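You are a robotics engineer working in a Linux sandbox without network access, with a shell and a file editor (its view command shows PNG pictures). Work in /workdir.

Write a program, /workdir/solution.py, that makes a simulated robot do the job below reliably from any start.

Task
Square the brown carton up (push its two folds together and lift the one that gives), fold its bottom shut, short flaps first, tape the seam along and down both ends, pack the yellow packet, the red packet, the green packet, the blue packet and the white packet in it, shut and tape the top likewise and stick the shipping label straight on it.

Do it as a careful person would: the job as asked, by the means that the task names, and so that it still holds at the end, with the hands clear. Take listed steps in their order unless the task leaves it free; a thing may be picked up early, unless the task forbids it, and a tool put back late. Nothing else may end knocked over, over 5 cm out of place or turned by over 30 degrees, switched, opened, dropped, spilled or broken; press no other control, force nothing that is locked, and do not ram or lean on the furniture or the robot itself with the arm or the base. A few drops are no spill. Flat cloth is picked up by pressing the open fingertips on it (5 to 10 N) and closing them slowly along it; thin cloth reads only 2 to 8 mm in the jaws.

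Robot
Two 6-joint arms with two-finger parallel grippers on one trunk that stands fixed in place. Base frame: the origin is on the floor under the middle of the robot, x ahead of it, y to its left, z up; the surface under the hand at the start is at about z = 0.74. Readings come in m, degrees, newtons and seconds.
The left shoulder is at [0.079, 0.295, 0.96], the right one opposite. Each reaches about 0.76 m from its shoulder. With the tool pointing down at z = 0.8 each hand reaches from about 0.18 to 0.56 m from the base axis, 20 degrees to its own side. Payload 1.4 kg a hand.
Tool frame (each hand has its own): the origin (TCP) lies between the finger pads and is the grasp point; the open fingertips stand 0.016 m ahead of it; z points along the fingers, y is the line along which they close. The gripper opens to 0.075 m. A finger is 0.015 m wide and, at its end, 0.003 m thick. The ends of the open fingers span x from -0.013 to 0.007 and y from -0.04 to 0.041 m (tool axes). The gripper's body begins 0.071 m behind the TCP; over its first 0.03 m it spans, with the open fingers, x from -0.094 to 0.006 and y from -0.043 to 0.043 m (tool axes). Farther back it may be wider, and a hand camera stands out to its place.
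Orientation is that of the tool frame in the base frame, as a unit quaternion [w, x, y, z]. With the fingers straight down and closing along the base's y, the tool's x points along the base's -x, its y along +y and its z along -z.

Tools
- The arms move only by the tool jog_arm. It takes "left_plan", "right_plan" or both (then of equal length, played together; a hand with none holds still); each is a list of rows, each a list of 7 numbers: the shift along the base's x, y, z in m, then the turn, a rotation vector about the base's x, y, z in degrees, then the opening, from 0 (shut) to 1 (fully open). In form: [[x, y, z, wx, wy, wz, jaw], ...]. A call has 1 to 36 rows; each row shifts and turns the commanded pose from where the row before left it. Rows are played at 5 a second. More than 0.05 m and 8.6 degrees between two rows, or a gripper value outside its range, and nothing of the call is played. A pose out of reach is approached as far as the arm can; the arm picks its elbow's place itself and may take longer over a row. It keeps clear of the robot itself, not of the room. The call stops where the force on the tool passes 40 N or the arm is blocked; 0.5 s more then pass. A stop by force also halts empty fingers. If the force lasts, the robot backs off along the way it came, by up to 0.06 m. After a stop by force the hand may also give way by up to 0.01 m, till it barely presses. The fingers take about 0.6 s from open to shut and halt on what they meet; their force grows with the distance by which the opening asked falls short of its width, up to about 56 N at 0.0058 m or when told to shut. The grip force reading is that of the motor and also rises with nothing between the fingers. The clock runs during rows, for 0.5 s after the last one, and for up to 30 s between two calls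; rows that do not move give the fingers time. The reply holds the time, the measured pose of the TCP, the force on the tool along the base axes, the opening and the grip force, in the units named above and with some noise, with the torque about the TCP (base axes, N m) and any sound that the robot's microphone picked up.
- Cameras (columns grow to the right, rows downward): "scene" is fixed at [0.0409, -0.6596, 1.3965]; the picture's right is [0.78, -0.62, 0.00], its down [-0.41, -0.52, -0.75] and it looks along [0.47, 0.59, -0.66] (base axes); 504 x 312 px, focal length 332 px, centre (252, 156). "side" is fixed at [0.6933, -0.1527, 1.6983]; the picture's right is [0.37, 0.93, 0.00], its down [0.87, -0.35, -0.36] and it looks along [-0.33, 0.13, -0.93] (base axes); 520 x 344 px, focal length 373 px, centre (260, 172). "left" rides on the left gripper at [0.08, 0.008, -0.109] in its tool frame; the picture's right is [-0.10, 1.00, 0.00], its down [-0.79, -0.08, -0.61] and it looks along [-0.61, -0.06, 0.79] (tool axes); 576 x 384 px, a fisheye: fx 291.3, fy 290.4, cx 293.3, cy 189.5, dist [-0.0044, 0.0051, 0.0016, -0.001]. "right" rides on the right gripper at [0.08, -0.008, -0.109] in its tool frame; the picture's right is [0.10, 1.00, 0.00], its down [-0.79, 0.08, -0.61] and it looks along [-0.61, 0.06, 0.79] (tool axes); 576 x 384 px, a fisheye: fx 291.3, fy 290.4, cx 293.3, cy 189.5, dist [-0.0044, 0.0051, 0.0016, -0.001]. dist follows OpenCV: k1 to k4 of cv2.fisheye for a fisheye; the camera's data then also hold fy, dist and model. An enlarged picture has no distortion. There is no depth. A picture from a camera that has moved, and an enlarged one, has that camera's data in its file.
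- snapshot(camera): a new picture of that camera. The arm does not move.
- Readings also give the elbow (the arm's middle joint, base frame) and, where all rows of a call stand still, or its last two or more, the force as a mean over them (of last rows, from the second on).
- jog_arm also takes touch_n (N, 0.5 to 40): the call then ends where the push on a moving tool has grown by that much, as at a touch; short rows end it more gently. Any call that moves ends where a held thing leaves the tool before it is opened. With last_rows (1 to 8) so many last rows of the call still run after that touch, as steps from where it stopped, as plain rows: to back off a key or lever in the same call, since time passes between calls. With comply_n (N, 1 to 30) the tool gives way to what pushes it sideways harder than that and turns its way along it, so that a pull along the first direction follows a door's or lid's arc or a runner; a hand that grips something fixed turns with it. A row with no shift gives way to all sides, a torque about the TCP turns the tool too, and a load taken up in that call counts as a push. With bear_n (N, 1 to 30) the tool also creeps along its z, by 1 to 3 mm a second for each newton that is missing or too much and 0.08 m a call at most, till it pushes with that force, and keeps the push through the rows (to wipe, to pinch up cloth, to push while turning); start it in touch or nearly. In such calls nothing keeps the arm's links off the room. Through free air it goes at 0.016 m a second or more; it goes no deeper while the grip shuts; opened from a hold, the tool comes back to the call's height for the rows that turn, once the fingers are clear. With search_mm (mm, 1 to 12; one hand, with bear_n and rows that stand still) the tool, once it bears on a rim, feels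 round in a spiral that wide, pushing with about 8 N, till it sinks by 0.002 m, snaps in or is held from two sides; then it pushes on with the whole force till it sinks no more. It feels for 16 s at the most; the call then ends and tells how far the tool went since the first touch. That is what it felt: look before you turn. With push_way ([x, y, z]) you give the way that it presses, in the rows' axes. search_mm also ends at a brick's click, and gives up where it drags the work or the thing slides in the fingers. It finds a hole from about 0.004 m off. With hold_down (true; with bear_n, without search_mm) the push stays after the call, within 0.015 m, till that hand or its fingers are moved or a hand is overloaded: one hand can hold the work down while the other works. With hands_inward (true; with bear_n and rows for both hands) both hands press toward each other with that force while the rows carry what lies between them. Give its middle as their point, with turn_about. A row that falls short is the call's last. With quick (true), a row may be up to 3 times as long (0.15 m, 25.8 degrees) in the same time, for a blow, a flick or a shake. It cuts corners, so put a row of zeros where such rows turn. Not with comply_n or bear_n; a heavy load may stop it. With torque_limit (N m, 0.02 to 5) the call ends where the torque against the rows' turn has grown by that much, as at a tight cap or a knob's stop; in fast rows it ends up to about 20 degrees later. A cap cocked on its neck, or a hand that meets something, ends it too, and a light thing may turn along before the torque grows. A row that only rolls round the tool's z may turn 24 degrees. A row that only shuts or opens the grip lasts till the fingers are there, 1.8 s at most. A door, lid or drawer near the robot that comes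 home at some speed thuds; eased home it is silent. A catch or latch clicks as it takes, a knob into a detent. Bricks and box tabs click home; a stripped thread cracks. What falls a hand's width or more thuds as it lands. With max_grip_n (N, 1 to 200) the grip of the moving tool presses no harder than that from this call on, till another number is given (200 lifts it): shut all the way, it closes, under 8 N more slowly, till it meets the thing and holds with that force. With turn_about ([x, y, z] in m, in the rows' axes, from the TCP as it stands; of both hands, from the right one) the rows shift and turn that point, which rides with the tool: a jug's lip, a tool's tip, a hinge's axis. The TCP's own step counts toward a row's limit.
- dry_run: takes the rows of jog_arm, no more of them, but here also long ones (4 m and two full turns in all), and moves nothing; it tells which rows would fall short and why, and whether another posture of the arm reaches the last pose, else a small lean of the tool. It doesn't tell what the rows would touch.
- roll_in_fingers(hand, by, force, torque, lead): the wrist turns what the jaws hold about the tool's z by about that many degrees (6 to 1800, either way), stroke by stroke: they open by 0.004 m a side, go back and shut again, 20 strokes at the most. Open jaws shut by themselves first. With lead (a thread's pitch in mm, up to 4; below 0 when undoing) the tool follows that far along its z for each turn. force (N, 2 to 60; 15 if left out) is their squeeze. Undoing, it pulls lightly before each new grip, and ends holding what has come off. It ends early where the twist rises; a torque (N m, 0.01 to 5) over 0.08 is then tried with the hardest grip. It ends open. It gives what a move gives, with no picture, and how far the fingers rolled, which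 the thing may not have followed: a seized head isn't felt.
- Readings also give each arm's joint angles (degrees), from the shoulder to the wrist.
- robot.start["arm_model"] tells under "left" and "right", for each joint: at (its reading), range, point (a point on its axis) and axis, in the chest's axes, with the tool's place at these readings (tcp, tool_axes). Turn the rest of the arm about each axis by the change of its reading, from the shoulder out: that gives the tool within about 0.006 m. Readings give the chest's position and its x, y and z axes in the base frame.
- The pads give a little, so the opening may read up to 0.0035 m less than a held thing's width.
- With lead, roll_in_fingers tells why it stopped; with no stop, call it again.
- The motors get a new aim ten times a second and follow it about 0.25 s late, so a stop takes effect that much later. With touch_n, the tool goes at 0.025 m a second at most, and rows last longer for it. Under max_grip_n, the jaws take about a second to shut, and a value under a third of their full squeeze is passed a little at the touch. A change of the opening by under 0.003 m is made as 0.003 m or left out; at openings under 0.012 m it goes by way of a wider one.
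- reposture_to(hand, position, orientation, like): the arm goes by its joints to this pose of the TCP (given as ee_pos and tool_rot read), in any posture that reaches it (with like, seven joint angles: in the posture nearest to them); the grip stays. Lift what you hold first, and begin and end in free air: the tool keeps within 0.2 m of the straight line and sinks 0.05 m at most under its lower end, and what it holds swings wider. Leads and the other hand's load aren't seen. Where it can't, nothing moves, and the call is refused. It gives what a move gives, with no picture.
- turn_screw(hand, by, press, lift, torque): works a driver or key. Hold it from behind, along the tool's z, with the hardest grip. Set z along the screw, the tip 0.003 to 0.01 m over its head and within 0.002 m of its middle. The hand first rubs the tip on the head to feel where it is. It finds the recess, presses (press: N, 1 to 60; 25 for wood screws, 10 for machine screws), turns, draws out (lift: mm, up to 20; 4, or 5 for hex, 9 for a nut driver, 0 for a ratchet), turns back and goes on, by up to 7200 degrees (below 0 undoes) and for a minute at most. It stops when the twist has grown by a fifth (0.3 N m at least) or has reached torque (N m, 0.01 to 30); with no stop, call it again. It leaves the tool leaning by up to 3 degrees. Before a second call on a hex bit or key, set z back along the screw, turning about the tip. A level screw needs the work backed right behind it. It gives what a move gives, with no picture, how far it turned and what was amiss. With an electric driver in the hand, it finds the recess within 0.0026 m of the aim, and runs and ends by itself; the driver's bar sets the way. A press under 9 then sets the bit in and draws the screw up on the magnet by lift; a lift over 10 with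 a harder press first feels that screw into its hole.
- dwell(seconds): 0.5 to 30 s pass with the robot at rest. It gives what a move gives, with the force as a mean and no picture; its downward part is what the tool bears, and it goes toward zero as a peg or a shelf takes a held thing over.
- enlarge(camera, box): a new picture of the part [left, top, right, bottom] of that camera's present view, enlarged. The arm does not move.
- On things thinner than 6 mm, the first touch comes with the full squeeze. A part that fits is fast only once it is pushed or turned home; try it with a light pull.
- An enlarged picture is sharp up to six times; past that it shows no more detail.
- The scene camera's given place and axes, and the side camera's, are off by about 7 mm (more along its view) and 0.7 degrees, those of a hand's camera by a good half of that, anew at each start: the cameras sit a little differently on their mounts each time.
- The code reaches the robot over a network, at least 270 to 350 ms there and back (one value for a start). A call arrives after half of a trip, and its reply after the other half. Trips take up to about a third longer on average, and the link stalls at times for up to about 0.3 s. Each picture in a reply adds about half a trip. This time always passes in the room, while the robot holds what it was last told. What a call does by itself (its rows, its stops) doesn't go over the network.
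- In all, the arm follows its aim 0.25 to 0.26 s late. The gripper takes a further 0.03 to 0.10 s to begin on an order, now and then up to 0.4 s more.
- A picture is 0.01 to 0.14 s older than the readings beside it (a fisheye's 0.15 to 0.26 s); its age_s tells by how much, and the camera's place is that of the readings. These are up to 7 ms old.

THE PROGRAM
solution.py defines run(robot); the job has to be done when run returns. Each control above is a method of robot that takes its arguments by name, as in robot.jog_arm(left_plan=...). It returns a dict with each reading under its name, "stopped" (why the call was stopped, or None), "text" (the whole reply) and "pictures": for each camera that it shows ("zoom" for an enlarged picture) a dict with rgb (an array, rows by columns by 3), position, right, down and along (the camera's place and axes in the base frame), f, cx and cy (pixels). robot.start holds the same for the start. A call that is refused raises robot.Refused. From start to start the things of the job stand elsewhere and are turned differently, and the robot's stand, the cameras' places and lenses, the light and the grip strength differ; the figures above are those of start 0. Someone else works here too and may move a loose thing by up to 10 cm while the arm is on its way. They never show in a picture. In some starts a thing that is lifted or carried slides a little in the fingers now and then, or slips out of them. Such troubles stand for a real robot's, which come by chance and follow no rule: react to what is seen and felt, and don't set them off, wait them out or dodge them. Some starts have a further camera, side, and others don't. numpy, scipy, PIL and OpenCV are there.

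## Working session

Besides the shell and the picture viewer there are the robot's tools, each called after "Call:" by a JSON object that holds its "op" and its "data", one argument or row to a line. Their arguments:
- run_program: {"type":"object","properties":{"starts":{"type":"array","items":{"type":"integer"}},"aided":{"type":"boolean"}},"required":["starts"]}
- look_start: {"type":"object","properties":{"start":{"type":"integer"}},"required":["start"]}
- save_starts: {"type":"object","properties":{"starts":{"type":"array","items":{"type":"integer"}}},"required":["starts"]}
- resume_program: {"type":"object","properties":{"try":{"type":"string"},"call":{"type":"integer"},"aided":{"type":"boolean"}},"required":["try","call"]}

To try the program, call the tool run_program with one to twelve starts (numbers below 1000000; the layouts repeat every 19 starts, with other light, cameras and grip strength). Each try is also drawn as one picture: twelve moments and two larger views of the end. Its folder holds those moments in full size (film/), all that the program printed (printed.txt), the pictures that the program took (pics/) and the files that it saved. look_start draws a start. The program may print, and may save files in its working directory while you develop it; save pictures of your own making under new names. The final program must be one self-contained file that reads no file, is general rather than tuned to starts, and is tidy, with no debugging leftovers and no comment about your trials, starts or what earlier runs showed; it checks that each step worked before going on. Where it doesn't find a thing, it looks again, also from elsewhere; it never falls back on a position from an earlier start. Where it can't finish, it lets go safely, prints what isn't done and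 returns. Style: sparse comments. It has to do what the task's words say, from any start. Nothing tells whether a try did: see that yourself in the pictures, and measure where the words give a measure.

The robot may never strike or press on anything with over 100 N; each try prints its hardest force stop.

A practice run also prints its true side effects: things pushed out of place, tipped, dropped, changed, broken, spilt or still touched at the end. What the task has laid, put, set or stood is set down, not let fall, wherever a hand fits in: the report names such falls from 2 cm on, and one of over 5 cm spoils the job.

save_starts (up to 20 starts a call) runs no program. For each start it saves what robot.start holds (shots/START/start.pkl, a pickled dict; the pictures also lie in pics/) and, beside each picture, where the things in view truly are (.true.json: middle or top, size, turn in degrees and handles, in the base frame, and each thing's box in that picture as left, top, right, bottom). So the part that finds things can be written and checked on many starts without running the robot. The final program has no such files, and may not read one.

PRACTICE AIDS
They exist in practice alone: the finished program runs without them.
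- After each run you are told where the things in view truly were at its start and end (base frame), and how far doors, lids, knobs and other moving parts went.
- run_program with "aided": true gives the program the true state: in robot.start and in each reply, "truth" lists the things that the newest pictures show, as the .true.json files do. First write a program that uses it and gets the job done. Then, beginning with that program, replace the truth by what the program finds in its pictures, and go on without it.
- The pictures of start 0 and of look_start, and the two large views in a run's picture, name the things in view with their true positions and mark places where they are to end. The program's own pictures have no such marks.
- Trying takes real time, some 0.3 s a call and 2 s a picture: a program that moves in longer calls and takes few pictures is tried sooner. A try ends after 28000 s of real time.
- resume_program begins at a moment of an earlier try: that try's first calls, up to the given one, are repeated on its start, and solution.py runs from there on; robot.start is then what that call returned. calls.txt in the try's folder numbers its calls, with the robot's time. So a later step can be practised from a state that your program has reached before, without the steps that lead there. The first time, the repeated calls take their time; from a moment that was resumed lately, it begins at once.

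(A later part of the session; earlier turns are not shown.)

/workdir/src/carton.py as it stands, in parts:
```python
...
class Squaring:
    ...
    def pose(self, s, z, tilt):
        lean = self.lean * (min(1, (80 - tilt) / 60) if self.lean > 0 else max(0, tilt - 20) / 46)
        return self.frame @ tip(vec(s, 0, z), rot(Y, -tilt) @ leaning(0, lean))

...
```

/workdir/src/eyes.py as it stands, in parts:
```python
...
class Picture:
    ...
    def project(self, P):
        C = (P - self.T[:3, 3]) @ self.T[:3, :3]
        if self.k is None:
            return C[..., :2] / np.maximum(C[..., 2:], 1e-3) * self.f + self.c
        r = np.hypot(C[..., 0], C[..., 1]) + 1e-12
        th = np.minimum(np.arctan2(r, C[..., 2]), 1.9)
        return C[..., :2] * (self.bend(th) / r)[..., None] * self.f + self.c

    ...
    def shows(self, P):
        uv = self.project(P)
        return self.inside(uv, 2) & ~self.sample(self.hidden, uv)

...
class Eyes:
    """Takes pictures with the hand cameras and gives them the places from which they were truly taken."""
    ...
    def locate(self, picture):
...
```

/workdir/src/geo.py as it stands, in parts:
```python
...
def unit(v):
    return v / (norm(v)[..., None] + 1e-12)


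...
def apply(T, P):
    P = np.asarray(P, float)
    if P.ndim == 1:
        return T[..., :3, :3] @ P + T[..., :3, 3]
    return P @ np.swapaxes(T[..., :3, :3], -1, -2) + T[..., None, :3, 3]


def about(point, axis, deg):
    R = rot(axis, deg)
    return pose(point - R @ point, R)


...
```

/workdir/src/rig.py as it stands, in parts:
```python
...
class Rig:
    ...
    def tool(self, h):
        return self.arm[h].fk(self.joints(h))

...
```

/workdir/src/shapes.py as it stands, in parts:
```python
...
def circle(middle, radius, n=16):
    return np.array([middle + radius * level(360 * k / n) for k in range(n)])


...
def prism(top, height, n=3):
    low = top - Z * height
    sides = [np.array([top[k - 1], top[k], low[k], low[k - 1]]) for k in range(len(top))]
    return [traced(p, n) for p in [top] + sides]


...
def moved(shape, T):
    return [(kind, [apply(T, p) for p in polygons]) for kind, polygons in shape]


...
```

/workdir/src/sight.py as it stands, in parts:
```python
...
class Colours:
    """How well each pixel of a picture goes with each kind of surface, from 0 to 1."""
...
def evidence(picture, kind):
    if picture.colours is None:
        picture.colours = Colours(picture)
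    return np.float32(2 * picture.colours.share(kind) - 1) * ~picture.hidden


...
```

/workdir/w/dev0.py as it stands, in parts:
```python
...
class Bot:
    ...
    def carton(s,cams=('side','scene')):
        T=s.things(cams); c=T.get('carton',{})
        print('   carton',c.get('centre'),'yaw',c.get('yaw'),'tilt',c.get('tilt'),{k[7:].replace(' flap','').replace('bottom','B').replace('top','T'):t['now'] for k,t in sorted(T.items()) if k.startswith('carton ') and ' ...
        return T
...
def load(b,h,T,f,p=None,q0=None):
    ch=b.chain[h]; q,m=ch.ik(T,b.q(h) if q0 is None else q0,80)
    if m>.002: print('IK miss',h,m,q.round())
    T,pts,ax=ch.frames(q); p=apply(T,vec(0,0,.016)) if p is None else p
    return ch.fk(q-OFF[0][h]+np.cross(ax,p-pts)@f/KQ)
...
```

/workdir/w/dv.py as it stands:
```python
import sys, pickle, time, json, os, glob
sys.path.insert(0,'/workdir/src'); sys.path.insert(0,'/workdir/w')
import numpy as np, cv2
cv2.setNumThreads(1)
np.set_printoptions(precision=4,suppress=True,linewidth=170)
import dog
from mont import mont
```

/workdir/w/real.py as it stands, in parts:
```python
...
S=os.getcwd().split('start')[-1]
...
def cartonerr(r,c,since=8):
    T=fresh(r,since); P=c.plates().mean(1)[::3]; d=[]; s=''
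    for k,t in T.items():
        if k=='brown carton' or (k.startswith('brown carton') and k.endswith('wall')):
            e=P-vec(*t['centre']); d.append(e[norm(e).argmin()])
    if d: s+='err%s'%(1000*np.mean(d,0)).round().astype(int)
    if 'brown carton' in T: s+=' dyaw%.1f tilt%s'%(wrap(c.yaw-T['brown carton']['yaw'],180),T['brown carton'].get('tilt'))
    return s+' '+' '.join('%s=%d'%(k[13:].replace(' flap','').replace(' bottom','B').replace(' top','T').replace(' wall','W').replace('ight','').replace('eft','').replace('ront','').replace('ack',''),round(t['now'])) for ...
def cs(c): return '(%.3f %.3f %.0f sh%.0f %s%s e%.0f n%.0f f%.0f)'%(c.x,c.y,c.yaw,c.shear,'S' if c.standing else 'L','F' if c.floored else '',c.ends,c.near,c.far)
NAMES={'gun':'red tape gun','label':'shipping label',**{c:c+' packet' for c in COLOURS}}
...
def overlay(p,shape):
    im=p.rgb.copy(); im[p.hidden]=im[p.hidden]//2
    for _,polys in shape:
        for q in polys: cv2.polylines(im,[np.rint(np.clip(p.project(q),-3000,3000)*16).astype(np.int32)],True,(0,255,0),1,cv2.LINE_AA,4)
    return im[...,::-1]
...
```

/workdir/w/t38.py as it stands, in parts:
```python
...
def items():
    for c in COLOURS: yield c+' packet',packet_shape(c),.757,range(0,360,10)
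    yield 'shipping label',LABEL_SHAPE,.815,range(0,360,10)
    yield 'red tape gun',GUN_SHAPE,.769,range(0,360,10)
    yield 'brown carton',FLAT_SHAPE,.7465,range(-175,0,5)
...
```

View /tmp/m.png

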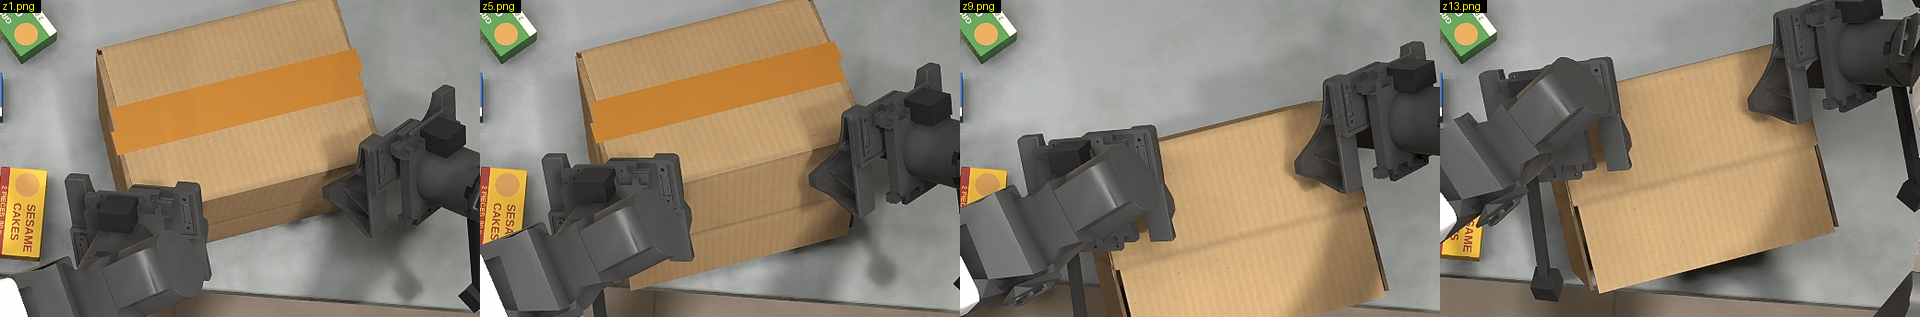

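```bash
cd /workdir/w; sed -n 1,75p ../src/eyes.py | grep -n "def \|class " ; cat > t60.py <<'E'
from real import *
import glob
for f in sorted(glob.glob('../runs/080_*/fit*.pkl')+glob.glob('../runs/081_*/fit*.pkl')+glob.glob('../runs/088_*/fit*.pkl')):
    pics,guesses,a,k,D,T=pickle.load(open(f,'rb'))
    c=D['room']['carton']; t=T.get('brown carton')
    if len(pics)>4 or c.shear>20 or not t: continue
    tilt=t.get('tilt',0); shut=c.near>80
    z=TABLE+(0.176 if tilt in(0,180) or abs(tilt)<5 else .189 if c.floored or shut else .271)
    if not c.standing and not c.floored: z=TABLE+.176
    P=apply(c.at(z),np.array([(x,y,0) for x in np.linspace(-.09,.09,19) for y in np.linspace(-.06,.06,13)]))
    s=''
    for p in pics[-2:]:
        C=Colours(p); ok=p.shows(P); uv=np.rint(p.project(P[ok])).astype(int)
        if ok.mean()<.3: s+='   -'; continue
        L=np.log(cv2.blur(C.light,(3,3))[uv[:,1],uv[:,0]]); e=unit(p.T[:3,3]-P.mean(0))
        s+='  rise%2.0f seen%.1f med%.2f lo%.2f iqr%.2f str%.2f'%(np.degrees(np.arcsin(e[2])),ok.mean(),np.exp(np.median(L)),np.exp(np.percentile(L,10)),np.subtract(*np.percentile(L,[90,10])),np.median(C.strength[uv[:,1],uv[:,0]]))
    print(f[8:-4],'tilt',tilt,'e%.0f n%.0f'%(c.ends,c.near),s)
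E
python3 t60.py
```

```text
14:class Picture:
17:    def __init__(self, name, data):
27:    def bend(self, th):
31:    def project(self, P):
39:    def bearings(self, uv):
49:    def inside(self, uv, border=0):
52:    def sample(self, image, uv):
56:    def shows(self, P):
60:    def from_above(self, image, corner, shape, res):
67:    def hide(self, groups):
080_start0/fit103 tilt 0 e0 n0   rise40 seen0.8 med1.00 lo0.96 iqr0.10 str0.37  rise41 seen0.7 med1.02 lo0.81 iqr0.29 str0.38
080_start0/fit120 tilt 0 e0 n0   rise30 seen0.9 med1.08 lo1.02 iqr0.10 str0.37  rise42 seen1.0 med1.13 lo1.06 iqr0.10 str0.37
080_start0/fit131 tilt 90 e0 n0   rise35 seen0.8 med0.46 lo0.36 iqr0.59 str0.35  rise52 seen0.9 med0.55 lo0.43 iqr0.39 str0.36
080_start0/fit144 tilt 90 e59 n0   rise33 seen0.8 med0.88 lo0.17 iqr2.07 str0.27  rise54 seen1.0 med0.67 lo0.20 iqr1.72 str0.37
080_start0/fit159 tilt 90 e90 n31   rise24 seen1.0 med0.93 lo0.61 iqr0.77 str0.09  rise76 seen0.9 med0.87 lo0.40 iqr1.00 str0.37
080_start0/fit178 tilt 90 e90 n33   rise37 seen0.6 med0.61 lo0.14 iqr1.80 str0.33  rise63 seen0.9 med0.76 lo0.29 iqr1.40 str0.38
080_start0/fit186 tilt 90 e90 n30   rise40 seen0.9 med0.75 lo0.11 iqr2.11 str0.27  rise59 seen1.0 med0.71 lo0.31 iqr1.22 str0.39
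080_start1/fit101 tilt 0 e0 n0   rise30 seen0.9 med1.02 lo0.96 iqr0.10 str0.38  rise41 seen1.0 med1.03 lo0.97 iqr0.09 str0.38
080_start1/fit112 tilt 90 e0 n0   rise36 seen0.8 med0.46 lo0.35 iqr0.68 str0.38  rise69 seen0.9 med0.48 lo0.25 iqr1.19 str0.37
080_start1/fit125 tilt 90 e59 n0   rise34 seen0.7 med0.82 lo0.16 iqr2.16 str0.31  rise55 seen1.0 med0.63 lo0.19 iqr1.67 str0.38
080_start1/fit140 tilt 90 e90 n34   rise27 seen1.0 med0.86 lo0.56 iqr0.79 str0.35  rise72 seen1.0 med0.82 lo0.35 iqr1.14 str0.38
080_start1/fit151 tilt 90 e90 n34   rise24 seen1.0 med0.88 lo0.36 iqr1.02 str0.11  rise54 seen1.0 med0.76 lo0.27 iqr1.51 str0.39
080_start1/fit159 tilt 90 e90 n30   rise33 seen1.0 med0.81 lo0.14 iqr1.97 str0.16  rise57 seen1.0 med0.75 lo0.22 iqr1.60 str0.38
080_start1/fit167 tilt 90 e90 n30   rise38 seen0.8 med0.55 lo0.16 iqr1.64 str0.38  rise67 seen1.0 med0.72 lo0.29 iqr1.24 str0.39
080_start1/fit175 tilt 90 e90 n30   rise56 seen0.9 med0.68 lo0.18 iqr1.66 str0.37  rise47 seen1.0 med0.49 lo0.29 iqr1.24 str0.41
080_start1/fit84 tilt 0 e0 n0   rise39 seen0.8 med1.06 lo1.00 iqr0.09 str0.38  rise41 seen0.7 med1.00 lo0.82 iqr0.26 str0.38
080_start3/fit123 tilt 0 e0 n0   rise37 seen0.8 med0.89 lo0.84 iqr0.11 str0.39  rise32 seen0.6 med0.92 lo0.84 iqr0.12 str0.39
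080_start3/fit137 tilt 90 e0 n0   rise44 seen0.9 med0.42 lo0.32 iqr0.42 str0.39  rise35 seen0.8 med0.48 lo0.41 iqr0.25 str0.38
080_start3/fit154 tilt 90 e0 n0   rise37 seen0.7 med0.38 lo0.32 iqr0.31 str0.40  rise71 seen1.0 med0.43 lo0.30 iqr1.20 str0.37
080_start3/fit164 tilt 90 e61 n0   rise56 seen1.0 med0.66 lo0.16 iqr1.75 str0.38  rise50 seen1.0 med0.48 lo0.33 iqr0.99 str0.38
080_start3/fit179 tilt 90 e90 n29   rise22 seen1.0 med0.77 lo0.47 iqr0.95 str0.12  rise73 seen1.0 med0.85 lo0.42 iqr0.91 str0.38
080_start3/fit187 tilt 90 e90 n30   rise25 seen1.0 med0.86 lo0.49 iqr0.95 str0.21  rise52 seen1.0 med0.73 lo0.35 iqr0.96 str0.39
080_start3/fit201 tilt 90 e90 n30   rise39 seen0.8 med0.55 lo0.09 iqr2.41 str0.38  rise58 seen1.0 med0.70 lo0.38 iqr0.97 str0.38
080_start3/fit212 tilt 90 e90 n30   rise30 seen0.9 med0.48 lo0.19 iqr1.83 str0.41  rise66 seen1.0 med0.80 lo0.35 iqr1.13 str0.38
080_start3/fit218 tilt 90 e90 n22   rise44 seen0.9 med0.55 lo0.10 iqr2.30 str0.39  rise47 seen0.4 med0.80 lo0.31 iqr1.16 str0.38
080_start3/fit226 tilt 90 e90 n22   rise31 seen0.9 med0.62 lo0.23 iqr1.65 str0.38  rise45 seen0.9 med0.35 lo0.28 iqr1.17 str0.40
080_start3/fit234 tilt 90 e90 n22   rise42 seen1.0 med0.55 lo0.17 iqr1.89 str0.39  rise47 seen0.9 med0.60 lo0.38 iqr1.10 str0.38
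080_start5/fit123 tilt 0 e0 n0   rise39 seen0.9 med0.94 lo0.87 iqr0.12 str0.38  rise34 seen0.7 med0.87 lo0.73 iqr0.23 str0.38
080_start5/fit137 tilt 90 e0 n0   rise44 seen0.9 med0.45 lo0.35 iqr0.50 str0.36  rise35 seen0.8 med0.49 lo0.40 iqr0.28 str0.37
080_start5/fit150 tilt 90 e63 n0   rise36 seen0.8 med0.71 lo0.16 iqr2.10 str0.35  rise53 seen0.9 med0.50 lo0.22 iqr1.32 str0.38
080_start5/fit165 tilt 90 e90 n30   rise30 seen0.8 med0.65 lo0.15 iqr1.91 str0.31  rise52 seen1.0 med0.63 lo0.38 iqr0.96 str0.38
080_start5/fit176 tilt 90 e90 n30   rise26 seen0.8 med0.43 lo0.24 iqr1.24 str0.42  rise77 seen0.9 med0.80 lo0.36 iqr1.02 str0.38
080_start5/fit182 tilt 90 e90 n20   rise23 seen0.5 med0.83 lo0.56 iqr0.84 str0.07  rise40 seen0.4 med0.90 lo0.35 iqr1.09 str0.37
080_start5/fit190 tilt 90 e90 n20   rise26 seen1.0 med0.95 lo0.36 iqr1.30 str0.09  rise44 seen0.9 med0.44 lo0.33 iqr1.12 str0.40
080_start5/fit204 tilt 90 e90 n20   rise25 seen0.7 med0.74 lo0.34 iqr1.34 str0.36  rise40 seen0.8 med0.48 lo0.37 iqr0.93 str0.39
080_start5/fit214 tilt 90 e70 n20   rise44 seen0.9 med0.71 lo0.16 iqr2.03 str0.37  rise54 seen0.9 med0.54 lo0.24 iqr1.40 str0.38
080_start5/fit229 tilt 90 e90 n25   rise37 seen0.9 med0.64 lo0.13 iqr2.01 str0.36  rise61 seen0.9 med0.73 lo0.37 iqr1.00 str0.38
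080_start5/fit237 tilt 90 e90 n30   rise43 seen0.8 med0.53 lo0.14 iqr1.96 str0.38  rise51 seen0.9 med0.56 lo0.39 iqr0.95 str0.38
080_start5/fit251 tilt 90 e90 n30   rise27 seen0.7 med0.69 lo0.40 iqr1.12 str0.36  rise55 seen1.0 med0.56 lo0.36 iqr0.99 str0.38
080_start5/fit261 tilt 90 e79 n30   rise47 seen1.0 med0.70 lo0.15 iqr1.97 str0.37  rise31 seen1.0 med0.49 lo0.42 iqr0.59 str0.39
080_start5/fit276 tilt 90 e90 n30   rise24 seen1.0 med0.71 lo0.45 iqr1.01 str0.09  rise72 seen1.0 med0.83 lo0.41 iqr0.95 str0.37
080_start5/fit291 tilt 90 e90 n28   rise36 seen1.0 med0.46 lo0.21 iqr1.42 str0.39  rise61 seen1.0 med0.52 lo0.28 iqr1.13 str0.39
080_start8/fit111 tilt 0 e0 n0   rise31 seen0.9 med0.88 lo0.85 iqr0.07 str0.38  rise41 seen1.0 med0.93 lo0.87 iqr0.10 str0.38
080_start8/fit122 tilt 90 e0 n0   rise36 seen0.8 med0.41 lo0.34 iqr0.53 str0.37  rise69 seen0.9 med0.47 lo0.26 iqr1.28 str0.36
080_start8/fit135 tilt 90 e56 n0   rise35 seen0.8 med0.83 lo0.18 iqr2.05 str0.32  rise54 seen0.9 med0.60 lo0.15 iqr1.87 str0.38
080_start8/fit150 tilt 90 e90 n31   rise27 seen1.0 med0.74 lo0.48 iqr0.87 str0.34  rise72 seen0.9 med0.83 lo0.35 iqr1.09 str0.37
080_start8/fit161 tilt 90 e90 n31   rise24 seen1.0 med0.73 lo0.28 iqr1.08 str0.09  rise54 seen1.0 med0.65 lo0.25 iqr1.47 str0.38
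080_start8/fit169 tilt 90 e90 n29   rise26 seen0.8 med0.39 lo0.19 iqr1.47 str0.32  rise58 seen1.0 med0.63 lo0.27 iqr1.27 str0.38
080_start8/fit177 tilt 90 e90 n28   rise38 seen0.9 med0.50 lo0.13 iqr1.78 str0.34  rise66 seen1.0 med0.64 lo0.32 iqr1.13 str0.38
080_start8/fit185 tilt 90 e90 n29   rise58 seen0.9 med0.51 lo0.15 iqr1.70 str0.38  rise47 seen1.0 med0.37 lo0.24 iqr1.22 str0.40
080_start8/fit94 tilt 0 e0 n0   rise38 seen0.9 med1.01 lo0.97 iqr0.08 str0.38  rise35 seen0.9 med0.89 lo0.65 iqr0.35 str0.38
080_start9/fit111 tilt 0 e0 n0   rise30 seen1.0 med1.03 lo0.98 iqr0.09 str0.38  rise41 seen1.0 med1.01 lo0.96 iqr0.08 str0.38
080_start9/fit122 tilt 90 e0 n0   rise36 seen0.8 med0.49 lo0.39 iqr0.48 str0.36  rise52 seen0.9 med0.39 lo0.31 iqr0.42 str0.37
080_start9/fit135 tilt 90 e60 n0   rise36 seen1.0 med0.74 lo0.19 iqr1.91 str0.35  rise54 seen1.0 med0.69 lo0.23 iqr1.69 str0.37
080_start9/fit150 tilt 90 e90 n28   rise23 seen1.0 med0.72 lo0.47 iqr0.93 str0.09  rise71 seen1.0 med0.84 lo0.40 iqr0.96 str0.37
080_start9/fit158 tilt 90 e90 n27   rise25 seen1.0 med0.74 lo0.47 iqr0.94 str0.18  rise51 seen1.0 med0.75 lo0.34 iqr1.10 str0.37
080_start9/fit172 tilt 90 e90 n27   rise39 seen0.8 med0.67 lo0.14 iqr2.01 str0.37  rise59 seen1.0 med0.73 lo0.36 iqr1.03 str0.38
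080_start9/fit182 tilt 90 e87 n27   rise33 seen0.8 med0.62 lo0.27 iqr1.48 str0.37  rise57 seen1.0 med0.67 lo0.37 iqr1.00 str0.38
080_start9/fit197 tilt 90 e90 n33   rise31 seen1.0 med0.73 lo0.42 iqr1.06 str0.37  rise61 seen0.8 med0.89 lo0.29 iqr1.25 str0.38
080_start9/fit211 tilt 90 e90 n36   rise37 seen0.7 med0.49 lo0.15 iqr1.73 str0.37  rise73 seen0.9 med0.77 lo0.32 iqr1.14 str0.38
080_start9/fit219 tilt 90 e90 n34   rise45 seen0.9 med0.48 lo0.13 iqr1.95 str0.40  rise50 seen0.9 med0.77 lo0.22 iqr1.54 str0.38
080_start9/fit94 tilt 0 e0 n0   rise37 seen0.7 med1.02 lo0.95 iqr0.12 str0.39  rise40 seen0.7 med1.06 lo0.80 iqr0.32 str0.38
081_start5/fit150 tilt 90 e63 n0   rise36 seen0.8 med0.69 lo0.13 iqr2.29 str0.33  rise53 seen0.9 med0.51 lo0.18 iqr1.57 str0.38
081_start5/fit166 tilt 90 e90 n90   rise39 seen0.9 med1.03 lo0.18 iqr1.86 str0.37
081_start5/fit178 tilt 90 e90 n90   rise18 seen0.6 med0.88 lo0.40 iqr0.88 str0.36  rise37 seen0.7 med0.91 lo0.63 iqr0.45 str0.38
081_start5/fit208 tilt 90 e90 n90   rise66 seen1.0 med0.84 lo0.74 iqr0.27 str0.39  rise40 seen1.0 med0.85 lo0.77 iqr0.26 str0.39
081_start5/fit225 tilt 90 e90 n90   rise52 seen1.0 med0.97 lo0.77 iqr0.35 str0.39  rise57 seen1.0 med1.06 lo0.95 iqr0.22 str0.38
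081_start5/fit239 tilt 180 e0 n0   rise33 seen1.0 med0.92 lo0.70 iqr0.56 str0.02  rise37 seen0.7 med1.07 lo0.36 iqr1.17 str0.02
081_start5/fit243 tilt 180 e90 n90    -  rise51 seen0.8 med1.02 lo0.79 iqr0.30 str0.37
081_start5/fit257 tilt 180 e90 n90   rise37 seen1.0 med1.08 lo0.99 iqr0.13 str0.37  rise67 seen0.9 med1.07 lo0.98 iqr0.13 str0.37
081_start5/fit271 tilt 90 e90 n90   rise59 seen0.5 med0.49 lo0.32 iqr0.88 str0.38  rise39 seen1.0 med0.41 lo0.27 iqr0.86 str0.45
081_start5/fit285 tilt 90 e90 n90   rise50 seen0.9 med0.45 lo0.36 iqr0.89 str0.40  rise61 seen0.9 med0.48 lo0.33 iqr1.14 str0.41
081_start5/fit299 tilt 0 e0 n0   rise29 seen0.8 med1.00 lo0.95 iqr0.08 str0.37  rise23 seen0.9 med1.07 lo1.03 iqr0.06 str0.36
081_start5/fit312 tilt 0 e0 n0   rise33 seen0.9 med1.00 lo0.97 iqr0.05 str0.37  rise29 seen0.6 med0.97 lo0.94 iqr0.07 str0.37
081_start5/fit332 tilt 0 e0 n0   rise28 seen0.6 med0.88 lo0.85 iqr0.07 str0.37  rise29 seen1.0 med0.93 lo0.91 iqr0.05 str0.37
081_start5/fit342 tilt 0 e0 n0   rise30 seen0.8 med1.05 lo0.99 iqr0.08 str0.37  rise34 seen0.9 med1.00 lo0.98 iqr0.05 str0.37
081_start5/fit350 tilt 0 e0 n0   rise29 seen0.6 med0.82 lo0.78 iqr0.10 str0.37  rise35 seen0.7 med0.95 lo0.91 iqr0.08 str0.37
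081_start5/fit358 tilt 0 e0 n0   rise41 seen0.9 med0.86 lo0.83 iqr0.08 str0.38  rise38 seen1.0 med1.07 lo0.75 iqr0.39 str0.37
081_start5/fit366 tilt 0 e0 n0   rise34 seen1.0 med0.91 lo0.73 iqr0.50 str0.38  rise65 seen1.0 med0.78 lo0.65 iqr0.42 str0.39
088_start5/fit245 tilt 90 e90 n90   rise56 seen1.0 med0.94 lo0.79 iqr0.25 str0.39  rise39 seen1.0 med0.96 lo0.83 iqr0.23 str0.38
088_start5/fit255 tilt 90 e90 n90   rise38 seen0.9 med0.89 lo0.69 iqr0.37 str0.39  rise44 seen1.0 med0.99 lo0.80 iqr0.31 str0.39
```

```bash
cd /workdir/w; sed -n 60,128p ../src/eyes.py; grep -n "^def \|^class " ../src/geo.py | cut -d: -f2 | tr '\n' ';' | cut -c1-1500
```

```text
    def from_above(self, image, corner, shape, res):
        """The image laid on a level grid that starts at corner (rows along x), and where that shows the room."""
        coarse = (shape[0] // 4, shape[1] // 4)
        plane = corner + np.pad((grid(*map(np.arange, coarse)) * 4 + 1.5) * res, ((0, 0), (0, 1))).reshape(*coarse, 3)
        uv = cv2.resize(self.project(plane).astype(np.float32), shape[::-1])
        return cv2.remap(image, uv, None, cv2.INTER_LINEAR), cv2.remap(np.uint8(~self.hidden), uv, None, cv2.INTER_NEAREST)

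    def hide(self, groups):
        """Marks the pixels behind the convex hull of each group of spheres."""
        mask = np.zeros((self.h, self.w), np.uint8)
        turns = np.linspace(0, 2 * np.pi, 12, endpoint=False)[:, None]
        for balls in groups:
            ray = balls[:, :3] - self.T[:3, 3]
            seen = ray @ self.T[:3, 2] > np.maximum(0.025, balls[:, 3])
            if seen.any():
                a = unit(np.cross(ray[seen], self.T[:3, 0]))[:, None]
                b = np.cross(unit(ray[seen])[:, None], a)
                rim = balls[seen, None, :3] + (a * np.cos(turns) + b * np.sin(turns)) * balls[seen, None, 3:]
                uv = np.clip(self.project(rim).reshape(-1, 2), -5000, 5000)
                cv2.fillConvexPoly(mask, cv2.convexHull(uv.astype(np.int32)), 1)
        if self.k is not None:
            cv2.circle(mask, tuple(int(c) for c in self.c), int(self.f[0] * 1.08) + 100, 1, 200)
        self.hidden = mask > 0


class Eyes:
    """Takes pictures with the hand cameras and gives them the places from which they were truly taken."""

    def __init__(self, rig):
        self.rig = rig
        self.mount = {h: inv(rig.read(h)) @ Picture(h, rig.reply['pictures'][h]).T for h in HANDS}
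        self.grey = {h: None for h in HANDS}
        self.bare = {h: Picture(h, rig.reply['pictures'][h]) for h in HANDS}
        for h, picture in self.bare.items():
            picture.state = {h: (rig.arm[h].zeroed, STROKE, NO_BALLS)}
            self.locate(picture)
            picture.T = pose()

    def take(self, h):
        rig = self.rig
        for _ in range(4):
            before = rig.read(h)
            picture = Picture(h, rig.call('snapshot', camera=h)['pictures'][h])
            if angle(before, rig.read(h)) < 0.12 and norm((before - rig.read(h))[:3, 3]) < 0.0005:
                break
        picture.state = {k: (rig.arm[k].ik(rig.read(k))[0], rig.opening(k), rig.load[k].balls) for k in HANDS}
        self.locate(picture)
        return picture

    def locate(self, picture):
        groups, n = [], len(FINGER_BALLS)
        for h, (q, opening, load) in picture.state.items():
            arm, own = self.rig.arm[h], picture.name == h
            if own:
                picture.T = arm.fk(arm.true(q)) @ self.mount[h]
            B = arm.balls(arm.true(q), np.vstack([hand_balls(opening), load])) + (0, 0, 0, 0.003 if own else 0.008)
            hand = B[15 + 2 * n:]
            groups += [B[k:k + 2] for k in range(14)] + [B[15:15 + n], B[15 + n:15 + 2 * n], hand[:10], hand[9:11]]
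            groups += [hand[k:k + 1] for k in range(15, len(hand))] + ([] if own else [hand[10:15]])
        picture.hide(groups)
        picture.grey = self.grey[picture.name]

    def calibrate(self, pictures):
        """Finds the joints' offsets, the cameras' mounts and the table's grey from views of the table."""
        drawn = dict(self.mount)
        x = self.adjust(pictures, drawn, np.zeros(30), tracks(pictures, TABLE + 0.022, 0.1, 0.003, 0.045))
        self.adjust(pictures, drawn, x, [t for top, doubt in KNOWN_TOPS for t in tracks(pictures, TABLE + top, doubt, 0.00125, 0.01)])
        table = np.pad(grid(np.arange(0.3, 0.6, 0.01), np.arange(-0.55, 0.15, 0.01)), ((0, 0), (0, 1))) + Z * TABLE
        for h in HANDS:
class Trouble(Exception);def require(condition, otherwise);def vec(*a);def sin(deg);def cos(deg);def tan(deg);def norm(v);def dot(a, b);def unit(v);def rotv(v);def rot(axis, deg);def logr(R);def angle(A, B);def pose(p=(0, 0, 0), R=np.eye(3));def placed(x, y, z, yaw);def inv(T);def apply(T, P);def about(point, axis, deg);def shifted(T, d);def backed(T, d);def tool(z, x);def tip(p, R);def blend(A, B, s);def wrap(a, period=360.0);def heading(v);def level(deg);def grid(*axes);class Box;
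```

```bash
cd /workdir/w; cat > t61.py <<'E'
from real import *
import fake
pics,D,T=pickle.load(open('../runs/087_start5/held.pkl','rb'))
class R: pass
rig=Rig.__new__(Rig); rig.__dict__.update(D['rig']); eyes=Eyes.__new__(Eyes); eyes.__dict__.update(D['eyes']); eyes.rig=rig
grasp=D['tape']['grasp']; G=rig.tool('right')@inv(grasp); carton=D['room']['carton']
for p in pics:
    p.state={k:(q,o,NO_BALLS) for k,(q,o,l) in p.state.items()}; eyes.locate(p)
def slid(v): return about(grasp[:3,3],Y,v[0])@pose(X*v[1])
HUB=[('handle',[circle(ROLL+Z*.027,.037,40)])]
ROL=[('tape',prism(circle(ROLLER+Z*.024,.012,12),.048,1))]
print('truth',(1000*apply(inv(G),vec(*T['red tape gun']['centre']))).round(1))
ims=[]
for p,S,steps in((pics[1],HUB,(2,.004)),(pics[1],[('roll',[circle(ROLL+Z*.024,.053,40)])],(2,.004)),(pics[0],ROL,(2,.003))):
    v,q=fit([p],lambda v:moved(S,G@slid(v)),(0,0),steps); print(v,q,'roller',(1000*apply(inv(carton.rim())@G@slid(v),ROLLER)).round(1),'centre',(1000*slid(v)[:3,3]).round(1))
    ims+=[np.vstack([overlay(p,moved(S,G@slid(v))),cv2.cvtColor(np.uint8(127+127*evidence(p,S[0][0])),8)])]
cv2.imwrite('/tmp/m.png',cv2.resize(np.hstack(ims),None,fx=.8,fy=.8,interpolation=cv2.INTER_AREA))
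E
python3 t61.py
```

```text
truth [-1.2 -5.  -4.5]
[4.5725 0.001 ] 0.8185082674026489 roller [165.8  16.7  32.9] centre [ 1.4  0.  -3.4]
[1.7885 0.002 ] 0.5457019209861755 roller [165.8   7.9  31.7] centre [ 2.2  0.  -1.4]
[1.9203 0.0067] 0.6202918291091919 roller [165.7   8.5  27. ] centre [ 6.9  0.  -1.6]
```

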